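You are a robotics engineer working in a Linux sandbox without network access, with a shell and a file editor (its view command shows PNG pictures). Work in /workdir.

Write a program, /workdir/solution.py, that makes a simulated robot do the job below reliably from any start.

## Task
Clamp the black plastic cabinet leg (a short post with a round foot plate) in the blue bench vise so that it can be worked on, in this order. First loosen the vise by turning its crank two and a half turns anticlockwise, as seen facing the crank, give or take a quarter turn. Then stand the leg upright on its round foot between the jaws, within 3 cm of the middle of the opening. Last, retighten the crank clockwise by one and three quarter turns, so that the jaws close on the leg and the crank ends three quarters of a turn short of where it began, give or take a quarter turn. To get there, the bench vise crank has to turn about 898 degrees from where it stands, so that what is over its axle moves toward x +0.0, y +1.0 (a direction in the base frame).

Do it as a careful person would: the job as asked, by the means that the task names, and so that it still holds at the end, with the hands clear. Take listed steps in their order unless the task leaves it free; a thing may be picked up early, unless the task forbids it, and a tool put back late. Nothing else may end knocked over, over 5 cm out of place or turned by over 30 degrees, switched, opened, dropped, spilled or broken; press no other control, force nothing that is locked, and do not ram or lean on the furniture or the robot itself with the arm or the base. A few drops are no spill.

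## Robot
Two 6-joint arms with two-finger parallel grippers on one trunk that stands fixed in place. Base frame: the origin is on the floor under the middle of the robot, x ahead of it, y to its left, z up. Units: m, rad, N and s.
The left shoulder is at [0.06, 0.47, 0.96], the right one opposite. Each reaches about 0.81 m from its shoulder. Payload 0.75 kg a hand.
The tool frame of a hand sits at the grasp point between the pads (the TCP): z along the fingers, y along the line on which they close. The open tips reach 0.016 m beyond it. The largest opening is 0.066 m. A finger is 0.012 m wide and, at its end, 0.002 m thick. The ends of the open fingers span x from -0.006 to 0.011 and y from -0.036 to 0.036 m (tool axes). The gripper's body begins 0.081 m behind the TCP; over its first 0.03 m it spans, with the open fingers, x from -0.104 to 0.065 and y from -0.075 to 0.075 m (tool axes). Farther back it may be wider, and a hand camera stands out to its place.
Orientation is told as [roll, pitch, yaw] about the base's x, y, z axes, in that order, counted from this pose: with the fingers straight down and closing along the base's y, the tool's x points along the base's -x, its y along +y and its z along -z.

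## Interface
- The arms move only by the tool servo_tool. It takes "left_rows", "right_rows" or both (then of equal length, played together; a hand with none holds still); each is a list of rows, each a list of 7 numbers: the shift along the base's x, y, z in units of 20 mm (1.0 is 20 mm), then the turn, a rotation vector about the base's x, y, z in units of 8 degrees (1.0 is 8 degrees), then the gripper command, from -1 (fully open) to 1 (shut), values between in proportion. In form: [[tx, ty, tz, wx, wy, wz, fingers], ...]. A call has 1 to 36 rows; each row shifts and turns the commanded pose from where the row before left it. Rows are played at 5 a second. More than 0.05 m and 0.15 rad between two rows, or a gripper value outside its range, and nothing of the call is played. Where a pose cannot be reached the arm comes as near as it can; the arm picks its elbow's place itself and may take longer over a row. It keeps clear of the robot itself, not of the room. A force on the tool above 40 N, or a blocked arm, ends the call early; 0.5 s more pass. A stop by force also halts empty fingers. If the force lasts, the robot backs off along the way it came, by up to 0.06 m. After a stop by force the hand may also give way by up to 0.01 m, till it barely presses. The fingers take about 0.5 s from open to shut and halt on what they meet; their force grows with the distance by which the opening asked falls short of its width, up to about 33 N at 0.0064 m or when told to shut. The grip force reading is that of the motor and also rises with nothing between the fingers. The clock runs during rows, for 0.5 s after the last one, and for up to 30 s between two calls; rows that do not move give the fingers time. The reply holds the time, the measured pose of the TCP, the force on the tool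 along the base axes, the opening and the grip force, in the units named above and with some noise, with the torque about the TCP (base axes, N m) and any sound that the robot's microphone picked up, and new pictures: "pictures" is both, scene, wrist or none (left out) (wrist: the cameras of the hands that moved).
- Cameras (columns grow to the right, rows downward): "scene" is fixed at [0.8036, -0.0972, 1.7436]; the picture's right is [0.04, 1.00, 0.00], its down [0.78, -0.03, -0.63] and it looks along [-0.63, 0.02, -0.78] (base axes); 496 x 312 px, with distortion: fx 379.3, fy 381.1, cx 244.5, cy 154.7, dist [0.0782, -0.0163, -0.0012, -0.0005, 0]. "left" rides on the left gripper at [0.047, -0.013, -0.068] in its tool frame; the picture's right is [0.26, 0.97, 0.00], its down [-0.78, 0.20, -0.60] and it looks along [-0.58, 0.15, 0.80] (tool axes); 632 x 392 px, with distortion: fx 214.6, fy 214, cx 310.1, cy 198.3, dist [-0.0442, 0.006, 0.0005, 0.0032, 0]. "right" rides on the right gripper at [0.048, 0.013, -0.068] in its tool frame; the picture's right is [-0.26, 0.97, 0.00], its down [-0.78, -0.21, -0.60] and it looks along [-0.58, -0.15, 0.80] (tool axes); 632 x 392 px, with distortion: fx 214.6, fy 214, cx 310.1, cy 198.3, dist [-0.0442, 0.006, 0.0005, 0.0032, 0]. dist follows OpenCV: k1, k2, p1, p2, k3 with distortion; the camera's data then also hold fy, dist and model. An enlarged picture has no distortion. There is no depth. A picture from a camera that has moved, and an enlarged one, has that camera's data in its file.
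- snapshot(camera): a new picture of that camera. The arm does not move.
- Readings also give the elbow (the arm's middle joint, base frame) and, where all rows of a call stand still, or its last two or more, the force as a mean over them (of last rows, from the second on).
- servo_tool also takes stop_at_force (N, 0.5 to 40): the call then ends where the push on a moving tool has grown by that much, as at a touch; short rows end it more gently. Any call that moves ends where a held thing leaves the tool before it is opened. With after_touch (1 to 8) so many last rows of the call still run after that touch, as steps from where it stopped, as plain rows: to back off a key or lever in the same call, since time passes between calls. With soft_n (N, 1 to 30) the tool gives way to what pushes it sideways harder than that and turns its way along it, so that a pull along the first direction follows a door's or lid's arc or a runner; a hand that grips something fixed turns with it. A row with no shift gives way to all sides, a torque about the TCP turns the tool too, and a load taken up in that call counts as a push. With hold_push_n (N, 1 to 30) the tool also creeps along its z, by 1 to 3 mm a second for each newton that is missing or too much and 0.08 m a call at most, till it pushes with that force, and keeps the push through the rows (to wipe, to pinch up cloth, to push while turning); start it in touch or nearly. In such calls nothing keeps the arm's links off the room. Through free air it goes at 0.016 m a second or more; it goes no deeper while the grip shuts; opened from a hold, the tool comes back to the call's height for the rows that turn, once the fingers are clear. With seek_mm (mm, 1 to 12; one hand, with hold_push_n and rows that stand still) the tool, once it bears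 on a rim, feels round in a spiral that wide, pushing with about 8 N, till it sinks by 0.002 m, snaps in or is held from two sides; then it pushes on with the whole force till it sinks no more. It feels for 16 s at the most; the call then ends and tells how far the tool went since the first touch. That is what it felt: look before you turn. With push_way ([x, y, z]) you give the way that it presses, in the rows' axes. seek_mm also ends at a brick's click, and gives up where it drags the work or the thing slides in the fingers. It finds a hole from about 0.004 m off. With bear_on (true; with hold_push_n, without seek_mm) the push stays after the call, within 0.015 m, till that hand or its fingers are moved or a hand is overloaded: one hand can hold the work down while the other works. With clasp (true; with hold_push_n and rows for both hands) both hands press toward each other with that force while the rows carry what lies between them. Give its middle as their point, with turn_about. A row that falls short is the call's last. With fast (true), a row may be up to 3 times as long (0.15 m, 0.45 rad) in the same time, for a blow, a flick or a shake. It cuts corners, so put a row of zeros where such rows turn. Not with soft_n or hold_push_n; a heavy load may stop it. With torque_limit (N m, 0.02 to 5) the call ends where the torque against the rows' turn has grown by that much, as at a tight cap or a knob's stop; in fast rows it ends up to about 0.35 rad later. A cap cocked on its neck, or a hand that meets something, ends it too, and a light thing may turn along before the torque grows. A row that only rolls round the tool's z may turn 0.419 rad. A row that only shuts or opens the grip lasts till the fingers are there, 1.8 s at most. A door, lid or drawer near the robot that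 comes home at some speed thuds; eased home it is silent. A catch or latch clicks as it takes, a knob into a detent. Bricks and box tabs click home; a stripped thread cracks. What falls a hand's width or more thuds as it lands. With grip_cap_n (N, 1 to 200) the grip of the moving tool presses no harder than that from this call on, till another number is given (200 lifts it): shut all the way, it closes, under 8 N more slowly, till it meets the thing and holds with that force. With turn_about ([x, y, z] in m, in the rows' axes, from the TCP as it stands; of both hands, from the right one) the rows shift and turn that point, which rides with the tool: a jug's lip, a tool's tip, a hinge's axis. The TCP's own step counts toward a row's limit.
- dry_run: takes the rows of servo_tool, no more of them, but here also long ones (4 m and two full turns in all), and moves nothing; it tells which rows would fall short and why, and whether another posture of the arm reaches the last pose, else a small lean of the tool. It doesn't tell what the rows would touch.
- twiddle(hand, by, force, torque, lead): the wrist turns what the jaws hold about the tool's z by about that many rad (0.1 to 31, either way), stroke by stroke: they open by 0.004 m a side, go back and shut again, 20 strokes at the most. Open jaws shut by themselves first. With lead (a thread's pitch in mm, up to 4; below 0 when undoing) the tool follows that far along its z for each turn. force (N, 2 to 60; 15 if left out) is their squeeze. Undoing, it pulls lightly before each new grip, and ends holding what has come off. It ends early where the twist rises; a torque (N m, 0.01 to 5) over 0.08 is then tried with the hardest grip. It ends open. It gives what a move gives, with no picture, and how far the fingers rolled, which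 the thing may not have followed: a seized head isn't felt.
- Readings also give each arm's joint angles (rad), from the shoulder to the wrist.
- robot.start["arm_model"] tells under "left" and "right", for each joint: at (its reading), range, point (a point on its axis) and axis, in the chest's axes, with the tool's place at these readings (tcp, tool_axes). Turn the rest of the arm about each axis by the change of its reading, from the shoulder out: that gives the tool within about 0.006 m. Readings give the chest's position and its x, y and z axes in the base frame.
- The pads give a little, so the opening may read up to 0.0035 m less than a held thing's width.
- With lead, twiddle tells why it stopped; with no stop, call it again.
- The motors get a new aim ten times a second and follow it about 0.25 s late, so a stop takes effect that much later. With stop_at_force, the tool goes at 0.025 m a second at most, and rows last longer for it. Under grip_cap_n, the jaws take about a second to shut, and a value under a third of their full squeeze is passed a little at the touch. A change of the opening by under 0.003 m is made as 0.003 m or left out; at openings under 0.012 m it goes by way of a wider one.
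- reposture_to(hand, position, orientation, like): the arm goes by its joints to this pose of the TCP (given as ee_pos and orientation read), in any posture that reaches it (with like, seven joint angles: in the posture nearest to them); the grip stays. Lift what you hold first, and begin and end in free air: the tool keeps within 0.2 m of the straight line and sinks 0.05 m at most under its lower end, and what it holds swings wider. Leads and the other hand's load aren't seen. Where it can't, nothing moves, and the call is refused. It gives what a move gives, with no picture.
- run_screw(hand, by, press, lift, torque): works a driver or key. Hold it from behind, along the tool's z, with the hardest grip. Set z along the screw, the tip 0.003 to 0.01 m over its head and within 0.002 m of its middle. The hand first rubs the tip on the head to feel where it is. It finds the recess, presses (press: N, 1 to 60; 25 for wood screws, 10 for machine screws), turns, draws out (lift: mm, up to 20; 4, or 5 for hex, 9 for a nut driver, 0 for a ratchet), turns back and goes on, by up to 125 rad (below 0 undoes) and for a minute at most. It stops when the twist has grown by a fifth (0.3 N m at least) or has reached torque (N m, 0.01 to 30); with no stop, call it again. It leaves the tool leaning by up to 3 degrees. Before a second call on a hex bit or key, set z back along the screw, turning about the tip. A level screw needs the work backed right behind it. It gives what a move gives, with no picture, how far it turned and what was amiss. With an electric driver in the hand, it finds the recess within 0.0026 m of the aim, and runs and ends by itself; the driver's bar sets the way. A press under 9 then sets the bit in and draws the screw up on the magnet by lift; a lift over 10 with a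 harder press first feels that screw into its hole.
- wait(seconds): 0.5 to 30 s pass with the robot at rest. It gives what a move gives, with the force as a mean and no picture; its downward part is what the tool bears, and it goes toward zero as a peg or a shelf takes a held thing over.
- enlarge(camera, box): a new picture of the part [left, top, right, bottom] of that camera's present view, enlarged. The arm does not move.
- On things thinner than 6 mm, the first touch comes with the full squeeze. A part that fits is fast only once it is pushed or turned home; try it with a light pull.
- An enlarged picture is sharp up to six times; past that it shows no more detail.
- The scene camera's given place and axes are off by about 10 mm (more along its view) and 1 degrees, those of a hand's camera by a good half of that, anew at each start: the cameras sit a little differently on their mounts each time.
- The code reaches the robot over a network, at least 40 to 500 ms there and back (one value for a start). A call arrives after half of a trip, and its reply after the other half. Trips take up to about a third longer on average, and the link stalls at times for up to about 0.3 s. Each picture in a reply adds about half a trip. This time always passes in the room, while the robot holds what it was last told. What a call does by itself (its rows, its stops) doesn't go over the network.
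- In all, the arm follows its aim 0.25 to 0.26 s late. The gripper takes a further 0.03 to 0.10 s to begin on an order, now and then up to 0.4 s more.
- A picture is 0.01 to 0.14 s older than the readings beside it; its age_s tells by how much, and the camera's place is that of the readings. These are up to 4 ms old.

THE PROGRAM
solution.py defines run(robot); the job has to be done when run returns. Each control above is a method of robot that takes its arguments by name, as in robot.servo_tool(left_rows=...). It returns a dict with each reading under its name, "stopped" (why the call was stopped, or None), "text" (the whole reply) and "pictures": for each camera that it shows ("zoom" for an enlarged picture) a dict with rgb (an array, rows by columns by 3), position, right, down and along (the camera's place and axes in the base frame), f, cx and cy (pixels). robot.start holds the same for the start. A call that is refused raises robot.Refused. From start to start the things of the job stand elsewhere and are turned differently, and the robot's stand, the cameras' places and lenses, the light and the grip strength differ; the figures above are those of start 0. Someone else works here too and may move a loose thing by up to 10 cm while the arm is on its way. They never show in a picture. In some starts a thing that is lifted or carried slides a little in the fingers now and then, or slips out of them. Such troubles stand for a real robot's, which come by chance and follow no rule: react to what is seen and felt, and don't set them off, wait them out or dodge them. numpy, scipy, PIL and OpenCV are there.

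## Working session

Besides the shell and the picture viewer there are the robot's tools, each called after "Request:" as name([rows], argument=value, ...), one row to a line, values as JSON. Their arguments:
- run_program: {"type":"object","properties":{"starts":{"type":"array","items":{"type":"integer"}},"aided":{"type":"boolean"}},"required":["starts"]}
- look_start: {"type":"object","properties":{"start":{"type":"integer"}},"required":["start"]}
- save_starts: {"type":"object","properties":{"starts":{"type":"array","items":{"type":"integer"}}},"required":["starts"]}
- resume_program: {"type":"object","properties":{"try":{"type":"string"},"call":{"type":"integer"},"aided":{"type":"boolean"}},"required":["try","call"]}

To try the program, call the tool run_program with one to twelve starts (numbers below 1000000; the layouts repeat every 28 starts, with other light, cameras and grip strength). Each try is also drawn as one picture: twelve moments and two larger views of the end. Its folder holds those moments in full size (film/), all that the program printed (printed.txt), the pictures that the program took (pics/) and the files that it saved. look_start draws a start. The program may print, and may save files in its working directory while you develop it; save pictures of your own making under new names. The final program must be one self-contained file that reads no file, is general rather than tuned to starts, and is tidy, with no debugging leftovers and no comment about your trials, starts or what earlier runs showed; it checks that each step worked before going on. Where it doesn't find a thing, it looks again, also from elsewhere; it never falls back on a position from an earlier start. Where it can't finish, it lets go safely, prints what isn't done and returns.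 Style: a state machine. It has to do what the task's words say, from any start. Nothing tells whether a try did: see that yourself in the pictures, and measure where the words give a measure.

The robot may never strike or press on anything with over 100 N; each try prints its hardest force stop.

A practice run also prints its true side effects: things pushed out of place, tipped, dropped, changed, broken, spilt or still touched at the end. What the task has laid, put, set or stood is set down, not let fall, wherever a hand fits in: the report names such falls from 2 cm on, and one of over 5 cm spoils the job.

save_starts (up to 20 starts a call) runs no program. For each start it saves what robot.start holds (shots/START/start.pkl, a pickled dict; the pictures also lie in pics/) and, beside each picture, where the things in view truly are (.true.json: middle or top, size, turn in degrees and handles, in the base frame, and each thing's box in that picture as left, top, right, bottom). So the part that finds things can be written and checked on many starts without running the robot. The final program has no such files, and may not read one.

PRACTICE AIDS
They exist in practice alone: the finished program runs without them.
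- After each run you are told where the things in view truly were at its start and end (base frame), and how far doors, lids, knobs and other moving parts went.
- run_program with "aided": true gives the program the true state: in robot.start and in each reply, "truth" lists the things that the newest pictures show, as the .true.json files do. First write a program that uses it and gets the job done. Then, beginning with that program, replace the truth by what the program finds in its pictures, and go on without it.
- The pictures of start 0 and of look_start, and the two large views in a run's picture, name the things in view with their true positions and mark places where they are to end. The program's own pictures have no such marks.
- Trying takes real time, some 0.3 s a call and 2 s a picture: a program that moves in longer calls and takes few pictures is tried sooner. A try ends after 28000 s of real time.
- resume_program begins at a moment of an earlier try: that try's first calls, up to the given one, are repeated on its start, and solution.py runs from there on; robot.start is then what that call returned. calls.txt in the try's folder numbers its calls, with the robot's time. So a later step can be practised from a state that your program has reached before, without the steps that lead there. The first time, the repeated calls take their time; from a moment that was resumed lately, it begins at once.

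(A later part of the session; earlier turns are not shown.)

View /workdir/v/a.png

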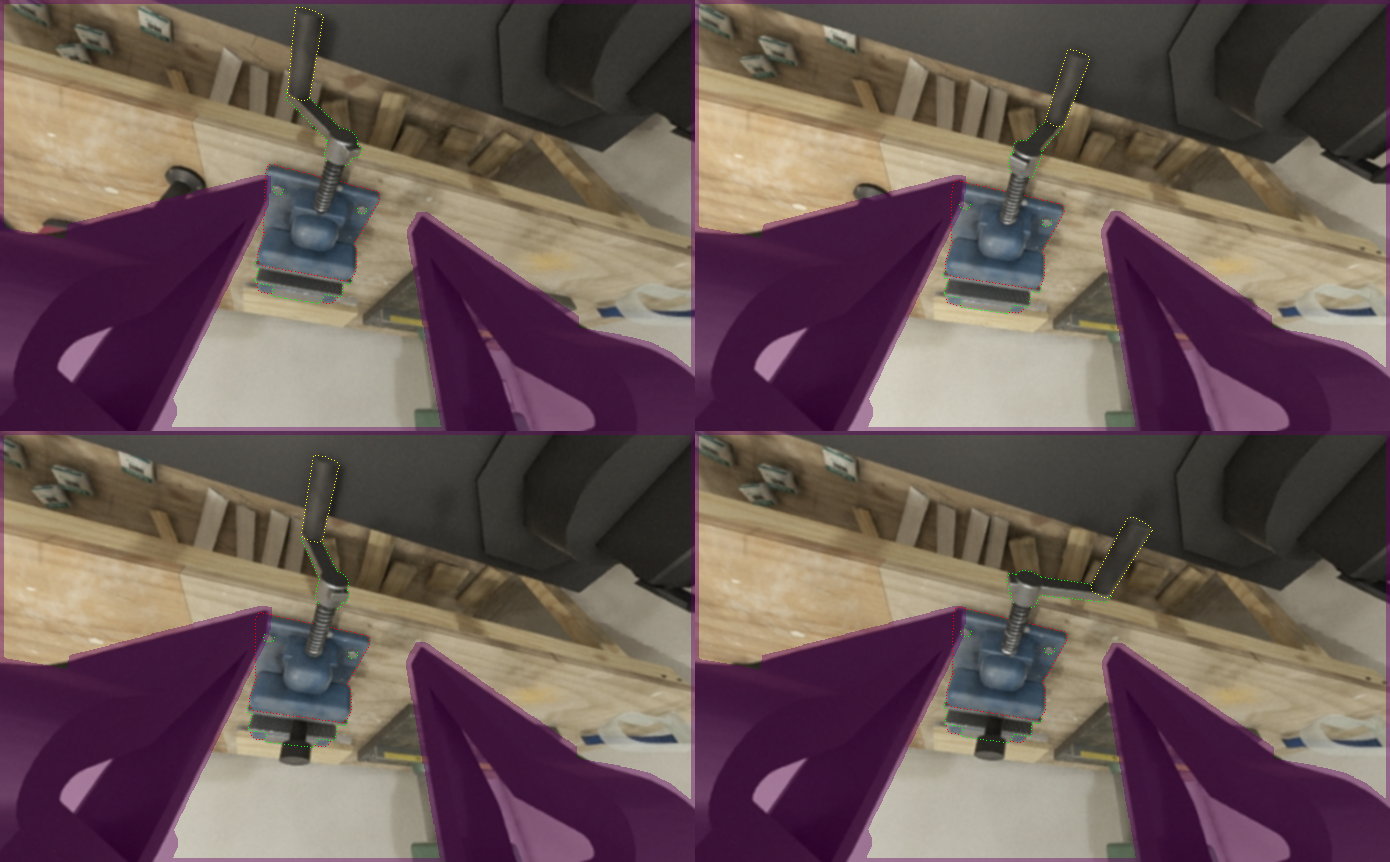

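```bash
cd /workdir; ls dev; wc -l dev/p*.py; cat dev/mk.sh; cat dev/p1_vision.py
```

```text
F1.pkl
P1.json
ba0.py
ba1.py
base.py
cr.sh
cs.py
dbg.py
e1.py
e2.py
e3.py
e4.py
e5.py
f0.py
f1.py
f2.py
hook.py
ik.py
mk.sh
mont.py
p1_vision.py
p2_find.py
p3_arm.py
p4_job.py
p4_old.txt
show.sh
t1.py
t2.py
t3.py
t4.py
t5.py
t6.py
t7.py
t8.py
vis0.py
x1.py
x2.py
  321 dev/p1_vision.py
  148 dev/p2_find.py
  156 dev/p3_arm.py
  492 dev/p4_job.py
 1117 total
#!/bin/bash
# mk.sh dev | final
cd /workdir
if [ "$1" = final ]; then cat dev/p1_vision.py dev/p2_find.py dev/p3_arm.py dev/p4_job.py | grep -v '#DEV$' > solution.py
else cat dev/p1_vision.py dev/p2_find.py dev/p3_arm.py dev/p4_job.py $2 dev/hook.py > solution.py; fi
python -c "import solution"; rm -rf __pycache__; wc -l solution.py
"""Loosen a bench vise, stand a cabinet leg between its jaws and retighten it.

The vise, the leg and the fingers are known shapes. Their outlines are fitted to the
pictures, which tells where the fingertips truly are relative to the work.
Units are metres and radians unless a name says otherwise.
"""
import itertools
from collections import Counter, namedtuple

import cv2
import numpy as np
from scipy.spatial import ConvexHull
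from scipy.spatial.transform import Rotation

DEG = np.pi / 180
TURN = 2 * np.pi
X, Y, Z = np.eye(3)

# The vise's frame lies on the bench under the middle of the fixed jaw's face, with x along
# the screw, away from the crank. Crank angles count from straight up, anticlockwise as seen
# facing the crank.
BENCH_Z = 0.88
SLIDE_TOP = 0.060
JAW_TOP = 0.110
JAW_HALF_WIDTH = 0.065
AXLE_HEIGHT = 0.050
CRANK_RADIUS = 0.080
CRANK_FACE = -0.180          # the crank arm's outer face, from the moving jaw's face
HANDLE_LENGTH = 0.070
HANDLE_RADIUS = 0.0118
SCREW_LEAD = 0.006

LEG_HEIGHT = 0.095
FOOT_RADIUS = 0.026
HEAD_RADIUS = 0.020
HEAD_BOTTOM = 0.074


# ------------------------------------------------------------------------------- geometry

def rot(vector):
    return Rotation.from_rotvec(vector).as_matrix()


def rotvec(matrix):
    return Rotation.from_matrix(matrix).as_rotvec()


def unit(vector):
    return vector / np.linalg.norm(vector)


def wrap(angle):
    return (angle + np.pi) % TURN - np.pi


def grid(*axes):
    return np.array(list(itertools.product(*axes)), float)


def span(half, step):
    return np.arange(-half, half + step / 2, step)


# --------------------------------------------------------------------------------- shapes
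# A shape is a list of convex parts. The kind of a part says how its edge looks.

Part = namedtuple("Part", "kind points")


def block(x0, x1, half_width, z0, z1, rounding=0.0):
    """A box, symmetric in y, with rounded edges; the sizes are in millimetres."""
    r = rounding
    corners = grid((x0 + r, x1 - r), (r - half_width, half_width - r), (z0 + r, z1 - r))
    if r:
        fan = np.array([unit(d) for d in grid(*[range(4)] * 3) if d.sum() == 3])
        corners = (corners[:, None] + r * grid(*[(-1, 1)] * 3)[:, None] * fan).reshape(-1, 3)
    return corners / 1000


def turned(profile, axis=2, sides=20):
    """A solid of revolution from (place along the axis, radius) pairs in millimetres."""
    a = np.arange(sides) * TURN / sides
    rings = [np.c_[r * np.cos(a), r * np.sin(a), np.full(sides, h)] for h, r in profile]
    return np.roll(np.vstack(rings), axis + 1, axis=1) / 1000


def moved(shape, rotation=np.eye(3), shift=np.zeros(3)):
    return [Part(kind, points @ rotation.T + shift) for kind, points in shape]


VISE_BODY = [
    Part("blue", block(-129.4, 70.6, 79.7, 0, 19.8, 5.8)),
    Part("blue", block(-119.2, 10, 34.6, 0, 60.3, 3.8)),
    Part("blue", block(1, 50.4, 64.6, 60, 110, 9.4)),
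    Part("blue", block(5, 51, 41.6, 0, 80, 12.4)),
    Part("steel", block(0, 7.3, 65.3, 88.4, 110.4)),
    Part("steel", block(16, 49.3, 39.5, 100, 110.6)),
] + [Part("steel", turned([(12, 7), (24.7, 7)], sides=8) + [x, y, 0])
     for x in (-0.1044, 0.0455) for y in (-0.06, 0.06)]
VISE_JAW = [
    Part("blue", block(-35, -1, 64.5, 60, 110, 9)),
    Part("blue", block(-70, -10, 29.4, 45, 89.6, 16.3)),
    Part("steel", block(-7.3, 0, 65.3, 88.4, 110.4)),
]
CRANK = [
    Part("plain", turned([(-160, 9.5), (-40, 9.5)], axis=0)),
    Part("steel", turned([(-181.8, 13.9), (-157.5, 13.9)], axis=0)),
    Part("steel", block(-179.8, -171, 8.7, -19.5, 89.5)),
    Part("dark", turned([(-249.8, 11.8), (-179.8, 11.8)], axis=0) + CRANK_RADIUS * Z),
]
LEG = [
    Part("dark", turned([(0, 25.9), (7.8, 25.9), (16, 14)])),
    Part("dark", turned([(5, 11.8), (80, 11.8)])),
    Part("dark", turned([(74, 19.9), (95, 19.9)])),
]
FINGER = [
    Part("dark", np.array([[8.5, -0.5, 15], [8.5, 1.3, 15], [-1.1, -0.7, 14.7], [-1.1, 1.1, 14.7],
                           [18.5, -0.4, -34.5], [18.5, 22.2, -34.5],
                           [-25, 5.9, -52.1], [-25, 28.5, -52.1]]) / 1000),
    Part("dark", turned([(2.4, 9.8), (24.7, 9.8)], axis=1) + [0.0174, 0, -0.0494]),
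    Part("plain", block(-20, 19, 12, -64, -50) + 0.014 * Y),
]


def vise_shape(gap, angle):
    crank = moved(CRANK, rot(-angle * X), AXLE_HEIGHT * Z)
    return VISE_BODY + moved(VISE_JAW + crank, shift=-gap * X)


def finger_shape(opening):
    """Both fingers in the tool frame."""
    finger = moved(FINGER, shift=opening / 2 * Y)
    return finger + moved(finger, np.diag([1, -1, 1]))


# ------------------------------------------------------------------------------- pictures

class View:
    """An undistorted picture, with the pose of its camera in the base frame."""

    def __init__(self, picture):
        self.focal = np.array([picture["f"], picture.get("fy", picture["f"])])
        self.centre = np.array([picture["cx"], picture["cy"]])
        rgb = np.ascontiguousarray(picture["rgb"])
        if picture.get("dist") is not None:
            matrix = np.eye(3)
            matrix[:2] = np.c_[np.diag(self.focal), self.centre]
            rgb = cv2.undistort(rgb, matrix, np.array(picture["dist"], float))
        self.colour = cv2.GaussianBlur(rgb.astype(np.float32), (0, 0), 0.6)
        self.free = np.zeros(rgb.shape[:2], np.float32)
        self.free[4:-4, 4:-4] = 1
        axes = np.stack([picture["right"], picture["down"], picture["along"]], 1)
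        self.axes = rot(rotvec(axes))
        self.place = np.array(picture["position"], float)
        self.pivot = self.place

    def project(self, points):
        return points[..., :2] / np.maximum(points[..., 2:], 0.002) * self.focal + self.centre

    def rays(self, pixels):
        return np.c_[(pixels - self.centre) / self.focal, np.ones(len(pixels))]

    def relative(self, shape, origin, error=np.zeros(3)):
        """A shape at origin in camera axes, if the camera is truly turned by error."""
        turn = rot(error)
        axes, place = turn @ self.axes, self.pivot + turn @ (self.place - self.pivot)
        return moved(shape, axes.T, axes.T @ (origin - place))

    def cover(self, shape, margin):
        """Leave out the pixels that a shape, given in camera axes, hides."""
        mask = np.zeros(self.free.shape, np.uint8)
        for _, points in shape:
            cv2.fillConvexPoly(mask, cv2.convexHull(self.project(points).astype(np.int32)), 1)
        self.free[cv2.dilate(mask, np.ones((2 * margin + 1,) * 2, np.uint8)) > 0] = 0


def sample(image, pixels):
    if not pixels.size:
        return np.zeros(pixels.shape[:-1] + image.shape[2:])
    pixels = np.clip(pixels, -10, 5000).astype(np.float32)
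    return cv2.remap(image, pixels[..., 0], pixels[..., 1], cv2.INTER_LINEAR)


def first_hit(solids, rays):
    """For each ray from the camera, the number of the first solid that it meets, or -1."""
    nearest, index = np.full(len(rays), np.inf), np.full(len(rays), -1)
    for i, planes in enumerate(solids):
        slope = rays @ planes[:, :3].T + 1e-12
        depth = -planes[:, 3] / slope
        enter = np.where(slope < 0, depth, -np.inf).max(1)
        leave = np.where(slope > 0, depth, np.inf).min(1)
        hit = (enter < leave) & (enter > 0) & (enter < nearest)
        nearest[hit], index[hit] = enter[hit], i
    return index


class Outline:
    """Points along those edges of a shape that show against something of another kind."""

    def __init__(self, view, shape, step=4.0, clearance=2.0):
        rows, first = [np.zeros((0, 8))], 0
        for i, (kind, points) in enumerate(shape):
            if kind != "plain" and points[:, 2].min() > 0.004:
                pixels = view.project(points)
                a = ConvexHull(pixels).vertices
                b = np.roll(a, -1)
                edge = pixels[b] - pixels[a]
                length = np.linalg.norm(edge, axis=1)
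                ends = np.r_[0, np.cumsum(length)]
                along = np.arange(step / 2, ends[-1], step)
                k = np.searchsorted(ends, along) - 1
                t = (along - ends[k]) / length[k]
                near, far = t * points[a[k], 2], (1 - t) * points[b[k], 2]
                rows.append(np.c_[np.full(len(k), i), first + a[k], first + b[k], near / (near + far),
                                  pixels[a[k]] + t[:, None] * edge[k],
                                  edge[k, ::-1] * [1, -1] / length[k, None]])
            first += len(points)
        rows = np.vstack(rows)
        size = np.array(view.free.shape[::-1])
        rows = rows[(abs(rows[:, 4:6] - size / 2) < size).all(1)]
        solids = [ConvexHull(points).equations for _, points in shape]
        inner = first_hit(solids, view.rays(rows[:, 4:6] - 0.3 * rows[:, 6:]))
        outer = first_hit(solids, view.rays(rows[:, 4:6] + clearance * rows[:, 6:]))
        kinds = np.array([kind for kind, _ in shape] + ["none"])
        keep = (inner == rows[:, 0]) & (kinds[inner] != kinds[outer]) & (kinds[outer] != "plain")
        rows = rows[keep]
        self.part, self.a, self.b = rows[:, :3].astype(int).T
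        self.t, self.pixels, self.normals = rows[:, 3:4], rows[:, 4:6], rows[:, 6:]
        self.inner, self.outer = kinds[inner[keep]], kinds[outer[keep]]

    def points(self, shape):
        corners = np.vstack([points for _, points in shape])
        return corners[self.a] * (1 - self.t) + corners[self.b] * self.t

    def slopes(self, build, state, which):
        """How the points move with each of the named numbers of the state."""
        points = self.points(build(state))
        return points, np.array([(self.points(build(state + 1e-5 * d)) - points) / 1e-5
                                 for d in np.eye(len(state))[which]])

    def contrast(self, inside, outside):
        """From -1 to 1: how well the colours on both sides suit each edge (the last axis)."""
        def blueness(c):
            return (c[..., 2] - c[..., 0]) / (c[..., 2] + c[..., 0] + 20)
        bluer = (blueness(inside) - blueness(outside)) / 0.18
        level = outside.sum(-1) + inside.sum(-1) + 60
        darker = (outside.sum(-1) - inside.sum(-1)) / level / 0.22
        score = np.where(self.inner == "blue", bluer, abs(outside - inside).sum(-1) / level / 0.3)
        score = np.where(self.outer == "blue", -bluer, score)
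        dark = np.where(self.outer == "blue", np.maximum(darker, -bluer), darker)
        return np.clip(np.where(self.inner == "dark", dark, score), -1, 1)


def sweep(view, build, state, which, shifts, blur=2.0, step=6.0):
    """Try many shifts of some numbers of the state; return the best state and its score."""
    outline = Outline(view, build(state), step, 2 * blur)
    if len(outline.t) < 8:
        return state, 0.0
    points, slopes = outline.slopes(build, state, which)
    pixels = view.project(points + np.tensordot(shifts, slopes, 1))
    colour = cv2.GaussianBlur(view.colour, (0, 0), blur)
    side = 1.3 * blur * outline.normals
    free = sample(view.free, pixels - side) * sample(view.free, pixels + side)
    score = outline.contrast(sample(colour, pixels - side), sample(colour, pixels + side))
    scores = (score * free).sum(1) / np.maximum(free.sum(1), 0.6 * len(points))
    best = state.copy()
    best[which] += shifts[scores.argmax()]
    return best, scores.max()


def nearest_edges(view, outline, reach):
    """Along each normal: the distance to the most fitting edge, and a weight for it."""
    s = span(reach + 2, 0.5)
    pixels = outline.pixels + s[:, None, None] * outline.normals
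    colour, free = sample(view.colour, pixels), sample(view.free, pixels) > 0.99
    slope = np.linalg.norm(colour[5:-3] - colour[3:-5], axis=2)
    suits = outline.contrast(colour[:-8], colour[8:]).clip(0, 1) * (free[:-8] & free[8:])
    s = s[4:-4]
    score = np.sqrt(slope) * suits * np.exp(-0.5 * (s[:, None] / reach) ** 2)
    j, n = score[1:-1].argmax(0) + 1, np.arange(len(outline.t))
    for _ in range(3):
        j = j + (slope[j + 1, n] > slope[j, n]) - (slope[j - 1, n] > slope[j, n])
        j = j.clip(1, len(s) - 2)
    before, peak, after = slope[j - 1, n], slope[j, n], slope[j + 1, n]
    fine = (0.5 * (before - after) / np.minimum(before - 2 * peak + after, -1e-6)).clip(-1, 1)
    return s[j] + 0.5 * fine, suits[j, n] * (peak / 10).clip(0, 1), free[len(free) // 2]


class Fit(namedtuple("Fit", "state sigma part hits")):
    """A fitted state, its uncertainty, and which outline points lie on an edge."""

    def support(self, parts=None, least=25):
        hits = self.hits if parts is None else self.hits[np.isin(self.part, parts)]
        return hits.sum() / max(len(hits), least)


def refine(view, build, state, prior, sigma, reaches=(8, 6, 4, 3, 2)):
    """Pull the outline of build(state) onto the picture's edges. Sigma 0 holds a number."""
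    state, sigma = np.array(state, float), np.array(sigma, float)
    which = np.flatnonzero(sigma)
    stiffness, left = np.diag(sigma[which] ** -2.0), sigma.copy()
    for reach in reaches:
        outline = Outline(view, build(state))
        if len(outline.t) < 8:
            return Fit(state, sigma, np.zeros(0, int), np.zeros(0, bool))
        distance, weight, free = nearest_edges(view, outline, reach)
        points, slopes = outline.slopes(build, state, which)
        flow = (view.project(points + 1e-5 * slopes) - view.project(points)) / 1e-5
        jacobian = (flow * outline.normals).sum(-1).T
        change = np.zeros(len(which))
        for _ in range(6):
            miss = distance - jacobian @ change
            w = 0.3 * weight / (1 + (miss / (0.35 * reach)) ** 2) ** 2
            normal = jacobian.T @ (jacobian * w[:, None]) + stiffness
            pull = jacobian.T @ (w * distance) + stiffness @ (prior - state)[which]
            change = np.linalg.solve(normal, pull)
        state[which] += change
        left[which] = np.sqrt(np.diag(np.linalg.inv(normal)))
    hits = (abs(miss) < 1.2) & (weight > 0.25)
    return Fit(state, left, outline.part[free], hits[free])
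```

```bash
cd /workdir; cat dev/p2_find.py dev/p3_arm.py
```

```text
# ------------------------------------------------------------------------- finding things
# A fitted state begins with the thing's origin and the turn by which the camera's true axes
# differ from those read. For a hand camera that turn is about the TCP, so the origin is the
# reading at which the fingertips would truly meet it.

ORIGIN, ERROR = slice(0, 3), slice(3, 6)
YAW, GAP, ANGLE = 6, 7, 8
LEAN = slice(6, 8)
BENCH_AREA = ((0.25, 0.85), (-0.6, 0.6))
VISE_PARTS = range(len(VISE_BODY + VISE_JAW))
JAW_PARTS = range(len(VISE_BODY), len(VISE_PARTS))
LEG_PARTS = range(len(LEG))
CRANK_PARTS = range(len(VISE_PARTS) + 2, len(VISE_PARTS) + len(CRANK))
CRANK_ANGLES = np.arange(-180, 180, 4) * DEG

Mount = namedtuple("Mount", "axes place")


def fit_mount(view, tcp, tool_axes, opening):
    """Where the hand camera really sits in the tool frame, from how the fingers show."""
    axes, place = tool_axes.T @ view.axes, tool_axes.T @ (view.place - tcp)

    def build(state):
        true_axes = rot(state[ERROR]) @ axes
        return moved(finger_shape(opening), true_axes.T, -true_axes.T @ (place + state[ORIGIN]))

    shifts = grid(*[span(0.018, 0.002)] * 3)
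    state, _ = sweep(view, build, np.zeros(6), [0, 1, 2], shifts, blur=4, step=12)
    fit = refine(view, build, state, np.zeros(6), [0.006] * 3 + [0.005] * 3, (12, 8, 6, 4, 3, 2))
    return Mount(rot(fit.state[ERROR]) @ axes, place + fit.state[ORIGIN]), fit.support()


def vise_builder(view, parts=slice(None)):
    def build(state):
        shape = moved(vise_shape(state[GAP], state[ANGLE])[parts], rot(state[YAW] * Z))
        return view.relative(shape, state[ORIGIN], state[ERROR])
    return build


def leg_axes(state):
    """The leg's frame, with z from the foot to the head; LEAN is its turn from upright."""
    return rot(np.r_[state[LEAN], 0])


def lean_onto(axis):
    """The rotation vector of the shortest turn from upright onto axis."""
    return np.cross(Z, axis) / np.sinc(np.arccos(np.clip(axis[2], -0.999, 1)) / np.pi)


def leg_builder(view, vise=None):
    """The leg alone, or together with the vise that may hide part of it."""
    others = [] if vise is None else vise_builder(view, slice(len(VISE_PARTS)))(vise)
    return lambda state: view.relative(moved(LEG, leg_axes(state)), state[ORIGIN], state[ERROR]) + others


def around(spot, half):
    return [(middle - half, middle + half) for middle in spot[:2]]


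def scan_bench(view, build, states, size, count, area):
    """The best few places on the bench for a thing about that size, posed like one of states."""
    found = []
    (x0, x1), (y0, y1) = area
    for x, y in grid(np.arange(x0 + 0.05, x1, 0.1), np.arange(y0 + 0.05, y1, 0.1)):
        middle = (np.array([x, y, BENCH_Z]) - view.place) @ view.axes
        pixel = view.project(middle) / view.free.shape[::-1]
        if middle[2] < 0.08 or abs(pixel - 0.5).max() > 0.6:
            continue
        blur = np.clip(0.004 * view.focal[0] / middle[2], 1.2, 4.0)
        shifts = grid(*[span(0.06, size / 20)] * 2)
        for state in states:
            found.append(sweep(view, build, np.r_[x, y, state[2:]], [0, 1], shifts, blur, 2 * blur))
    found.sort(key=lambda item: -item[1])
    best = []
    for state, _ in found:
        if all(np.linalg.norm(state[:2] - other[:2]) > size / 3 for other in best):
            best.append(state)
    return best[:count]


def scan_for_vise(view, error_sigma, area):
    """The vise in that area of the bench, or None."""
    build = vise_builder(view, slice(len(VISE_PARTS)))
    guess = np.r_[0, 0, BENCH_Z, np.zeros(4), 0.05, 0]
    sigma = [0.03, 0.03, 0.012] + [error_sigma] * 3 + [0.3, 0.02, 0]
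    fits = []
    for state in scan_bench(view, build, [guess], 0.16, 3, area):
        shifts = grid(span(0.015, 0.005), span(0.015, 0.005), span(0.02, 0.01), span(0.3, 0.1))
        best, _ = sweep(view, build, state, [0, 1, 2, YAW], shifts)
        fits.append(refine(view, build, best, state, sigma, (10, 8, 6, 4, 3, 2, 2)))
    best = max(fits, key=lambda fit: fit.support(least=90), default=None)
    return best if best and best.support(least=90) > 0.5 else None


def track_vise(view, state, slack, gap_slack=0.002, angle_slack=0.0):
    """Refit the vise in a hand camera's picture; slack is how far off its origin may be."""
    parts = slice(None) if angle_slack else slice(len(VISE_PARTS))
    build = vise_builder(view, parts)
    sigma = [slack] * 3 + [3 * DEG] * 3 + [0, gap_slack, angle_slack]
    distance = np.linalg.norm(state[ORIGIN] + JAW_TOP * Z - view.place)
    blur = np.clip(0.3 * slack * view.focal[0] / distance, 2.5, 5)
    shifts = grid(*[span(2, 0.5)] * 3) * slack
    best, _ = sweep(view, build, state, [0, 1, 2], shifts, blur, 10)
    best, _ = sweep(view, build, best, [3, 4, 5], grid(*[span(4 * DEG, DEG)] * 3), blur, 10)
    best, _ = sweep(view, build, best, [GAP], span(2, 0.2)[:, None] * gap_slack)
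    fits = [refine(view, build, start, state, sigma, (14, 10, 7, 5, 3, 2, 2))
            for start in (state, best)]
    return max(fits, key=lambda fit: fit.hits.sum())


def crank_scores(view, state):
    """How well the crank's outline suits the picture at each of CRANK_ANGLES."""
    build = vise_builder(view, slice(CRANK_PARTS[0] - 1, None))
    colour = cv2.GaussianBlur(view.colour, (0, 0), 1.5)
    nudges = grid(*[span(3, 1.5)] * 2)[:, None]
    scores = []
    for angle in CRANK_ANGLES:
        outline = Outline(view, build(np.r_[state[:ANGLE], angle]))
        inside, outside = (outline.pixels + nudges + side * outline.normals for side in (-2.5, 2.5))
        score = outline.contrast(sample(colour, inside), sample(colour, outside))
        free = sample(view.free, inside) * sample(view.free, outside) * (outline.part > 0)
        scores.append(((score * free).sum(1) / (free.sum(1) + 20)).max())
    return np.array(scores)


def track_leg(view, guesses, sigma, vise=None):
    """Refit the leg near the first guess or a better one; sigma is how far off a guess may be."""
    distance = np.linalg.norm(guesses[0][ORIGIN] - view.place)
    blur = np.clip(0.003 * view.focal[0] / distance, 1.2, 4)
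    shifts = grid(*[span(2.5, 0.25) * s for s in sigma[:2]], span(2, 1) * sigma[2])
    swept = [sweep(view, leg_builder(view), guess, [0, 1, 2], shifts, blur, 2 * blur) for guess in guesses]
    best = np.argsort([-score for _, score in swept])[:2]
    reaches = np.maximum(blur * np.array([3, 2, 1.5, 1, 0.5]), 2)
    fits = [refine(view, leg_builder(view, vise), start, prior, sigma, reaches)
            for start, prior in [(guesses[0], guesses[0])] + [(swept[i][0], guesses[i]) for i in best]]
    return max(fits, key=lambda fit: fit.support(LEG_PARTS))


def scan_for_leg(view, guesses, area):
    """The best fit of the leg on the bench, posed like one of the guesses, or None."""
    fits = []
    for state in scan_bench(view, leg_builder(view), guesses, 0.06, 4, area):
        lean_sigma = 0.2 if state[LEAN].any() else 0
        fits.append(track_leg(view, [state], [0.006] * 3 + [DEG] * 3 + [lean_sigma] * 2))
    best = max(fits, key=lambda fit: fit.support(LEG_PARTS), default=None)
    return best if best and best.support(LEG_PARTS) > 0.7 else None


# -------------------------------------------------------------------------------- the arm

OPEN, SHUT = 0.066, 0.0
ROW_SHIFT, ROW_TURN, MOST_ROWS = 0.02, 8 * DEG, 36
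FINGERS_DOWN = np.diag([-1.0, 1.0, -1.0])
WRIST_TO_TCP, WRIST_REACH = 0.2, 0.592

Pose = namedtuple("Pose", "place axes")


def leaning(tilt, heading):
    """Tool axes with the fingers leaning from straight down toward a heading."""
    return rot(heading * Z) @ rot(-tilt * Y) @ FINGERS_DOWN


def line(start, end, step=0.03, turn=0.12):
    """The poses after start on the straight way to end."""
    shift, spin = end.place - start.place, rotvec(end.axes @ start.axes.T)
    count = int(max(np.linalg.norm(shift) / step, np.linalg.norm(spin) / turn)) + 1
    return [Pose(start.place + t * shift, rot(t * spin) @ start.axes)
            for t in np.arange(1, count + 1) / count]


def backed(pose, distance):
    return Pose(pose.place - distance * pose.axes[:, 2], pose.axes)


def raised(pose, height):
    return Pose(pose.place + height * Z, pose.axes)


def at_least(pose, z):
    return raised(pose, max(z - pose.place[2], 0))


def hand_points(opening):
    """Points all over the fingers, the gripper's body and the camera, in the tool frame."""
    corners = [points for _, points in finger_shape(opening)]
    fingers = [(points[:, None] * t + points * (1 - t)).reshape(-1, 3)
               for points in corners[::len(FINGER)] for t in (0.25, 0.5)]
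    body = grid(np.linspace(-0.104, 0.065, 12), span(0.075, 0.015), (-0.081, -0.111))
    camera = grid((0.03, 0.05, 0.07), span(0.04, 0.02), (-0.064, -0.09))
    return np.vstack(corners + fingers + [body, camera])


def clearance(points, shape):
    """About how near the points come to the shape."""
    solids = [ConvexHull(corners).equations for _, corners in shape]
    return min((points @ planes[:, :3].T + planes[:, 3]).max(1).min() for planes in solids)


class Arm:
    """One arm, with the pose that it was last told (aim) and its latest readings."""

    def __init__(self, robot, side):
        self.robot, self.side, self.reply = robot, side, robot.start
        self.aim, self.astray, self.asked, self.mount = self.pose, False, OPEN, None
        shoulder = robot.start["arm_model"][side]["point"][1]
        self.shoulder = np.add(robot.start["chest position"], shoulder)

    def reading(self, name):
        return np.array(self.reply[f"{self.side}_{name}"])

    @property
    def pose(self):
        turn = Rotation.from_euler("xyz", self.reading("orientation")).as_matrix()
        return Pose(self.reading("ee_pos"), turn @ FINGERS_DOWN)

    @property
    def opening(self):
        return float(self.reading("gripper_width"))

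    def rows(self, path):
        grip = 1 - 2 * self.asked / OPEN
        return [np.r_[(b.place - a.place) / ROW_SHIFT, rotvec(b.axes @ a.axes.T) / ROW_TURN, grip].tolist()
                for a, b in zip([self.aim] + path, path)]

    def follow(self, path, **options):
        """Play a list of poses; False if the arm was stopped."""
        for first in range(0, len(path), MOST_ROWS):
            piece = path[first:first + MOST_ROWS]
            self.reply = self.robot.servo_tool(**{f"{self.side}_rows": self.rows(piece)}, **options)
            if self.reply["stopped"]:
                self.aim, self.astray = self.pose, True
                return False
            self.aim, self.astray = piece[-1], self.astray or "out of reach" in self.reply["text"]
        return True

    def move(self, pose, step=0.03, **options):
        return self.follow(line(self.aim, pose, step), **options)

    def travel(self, pose, height):
        """Go to a pose by a way that stays at least that high in between."""
        if self.astray:
            self.move(at_least(self.aim, height))
            self.anchor()
        corners = [self.aim, at_least(self.aim, height), at_least(pose, height), pose]
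        return self.follow([p for a, b in zip(corners, corners[1:]) for p in line(a, b, 0.025)])

    def anchor(self):
        """After a stop the aim is only known roughly: tell the arm its pose outright."""
        place, axes = self.aim
        try:
            self.reply = self.robot.reposture_to(
                hand=self.side, position=place.tolist(), like=self.reading("joint angles").tolist(),
                orientation=Rotation.from_matrix(axes @ FINGERS_DOWN).as_euler("xyz").tolist())
            self.astray = False
            note('anchor', (self.pose.place - place) * 1000) #DEV
        except self.robot.Refused:
            note('anchor refused') #DEV
            self.aim = self.pose

    def settle(self, pose, tolerance=0.0012, step=0.01, **options):
        """Move, and make up for the soft joints until the readings show the pose."""
        for _ in range(5):
            place, axes = self.pose
            turn = pose.axes @ axes.T
            if np.linalg.norm(pose.place - place) < tolerance and np.linalg.norm(rotvec(turn)) < DEG:
                break
            aim = Pose(self.aim.place + pose.place - place, turn @ self.aim.axes)
            if not self.follow(line(self.aim, aim, step) + [aim] * 2, **options):
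                return False
        return True

    def grip(self, opening, force=200):
        self.asked = opening
        return self.follow([self.aim] * (5 if opening == SHUT else 2), grip_cap_n=force)

    def reaches(self, *poses):
        if any(np.linalg.norm(backed(p, WRIST_TO_TCP).place - self.shoulder) > WRIST_REACH for p in poses):
            return False
        text = self.robot.dry_run(**{f"{self.side}_rows": self.rows(list(poses))})["text"]
        return "fall short" not in text

    def bearing(self, spot):
        """The heading from the shoulder to a spot."""
        return np.arctan2(spot[1] - self.shoulder[1], spot[0] - self.shoulder[0])

    def calibrate(self):
        """Find the hand camera's true mount from the latest picture; False if unsure."""
        self.mount, support = fit_mount(View(self.reply["pictures"][self.side]), *self.pose, self.opening)
        return support > 0.6

    def look(self):
        """Stand still and take a picture with the hand camera."""
        self.follow([self.aim] * 2, pictures="wrist")
        return self.view()

    def view(self):
        view, (tcp, axes) = View(self.reply["pictures"][self.side]), self.pose
        view.axes, view.place, view.pivot = axes @ self.mount.axes, tcp + axes @ self.mount.place, tcp
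        into_camera = self.mount.axes.T
        view.cover(moved(finger_shape(self.opening), into_camera, -into_camera @ self.mount.place), 3)
        return view
```

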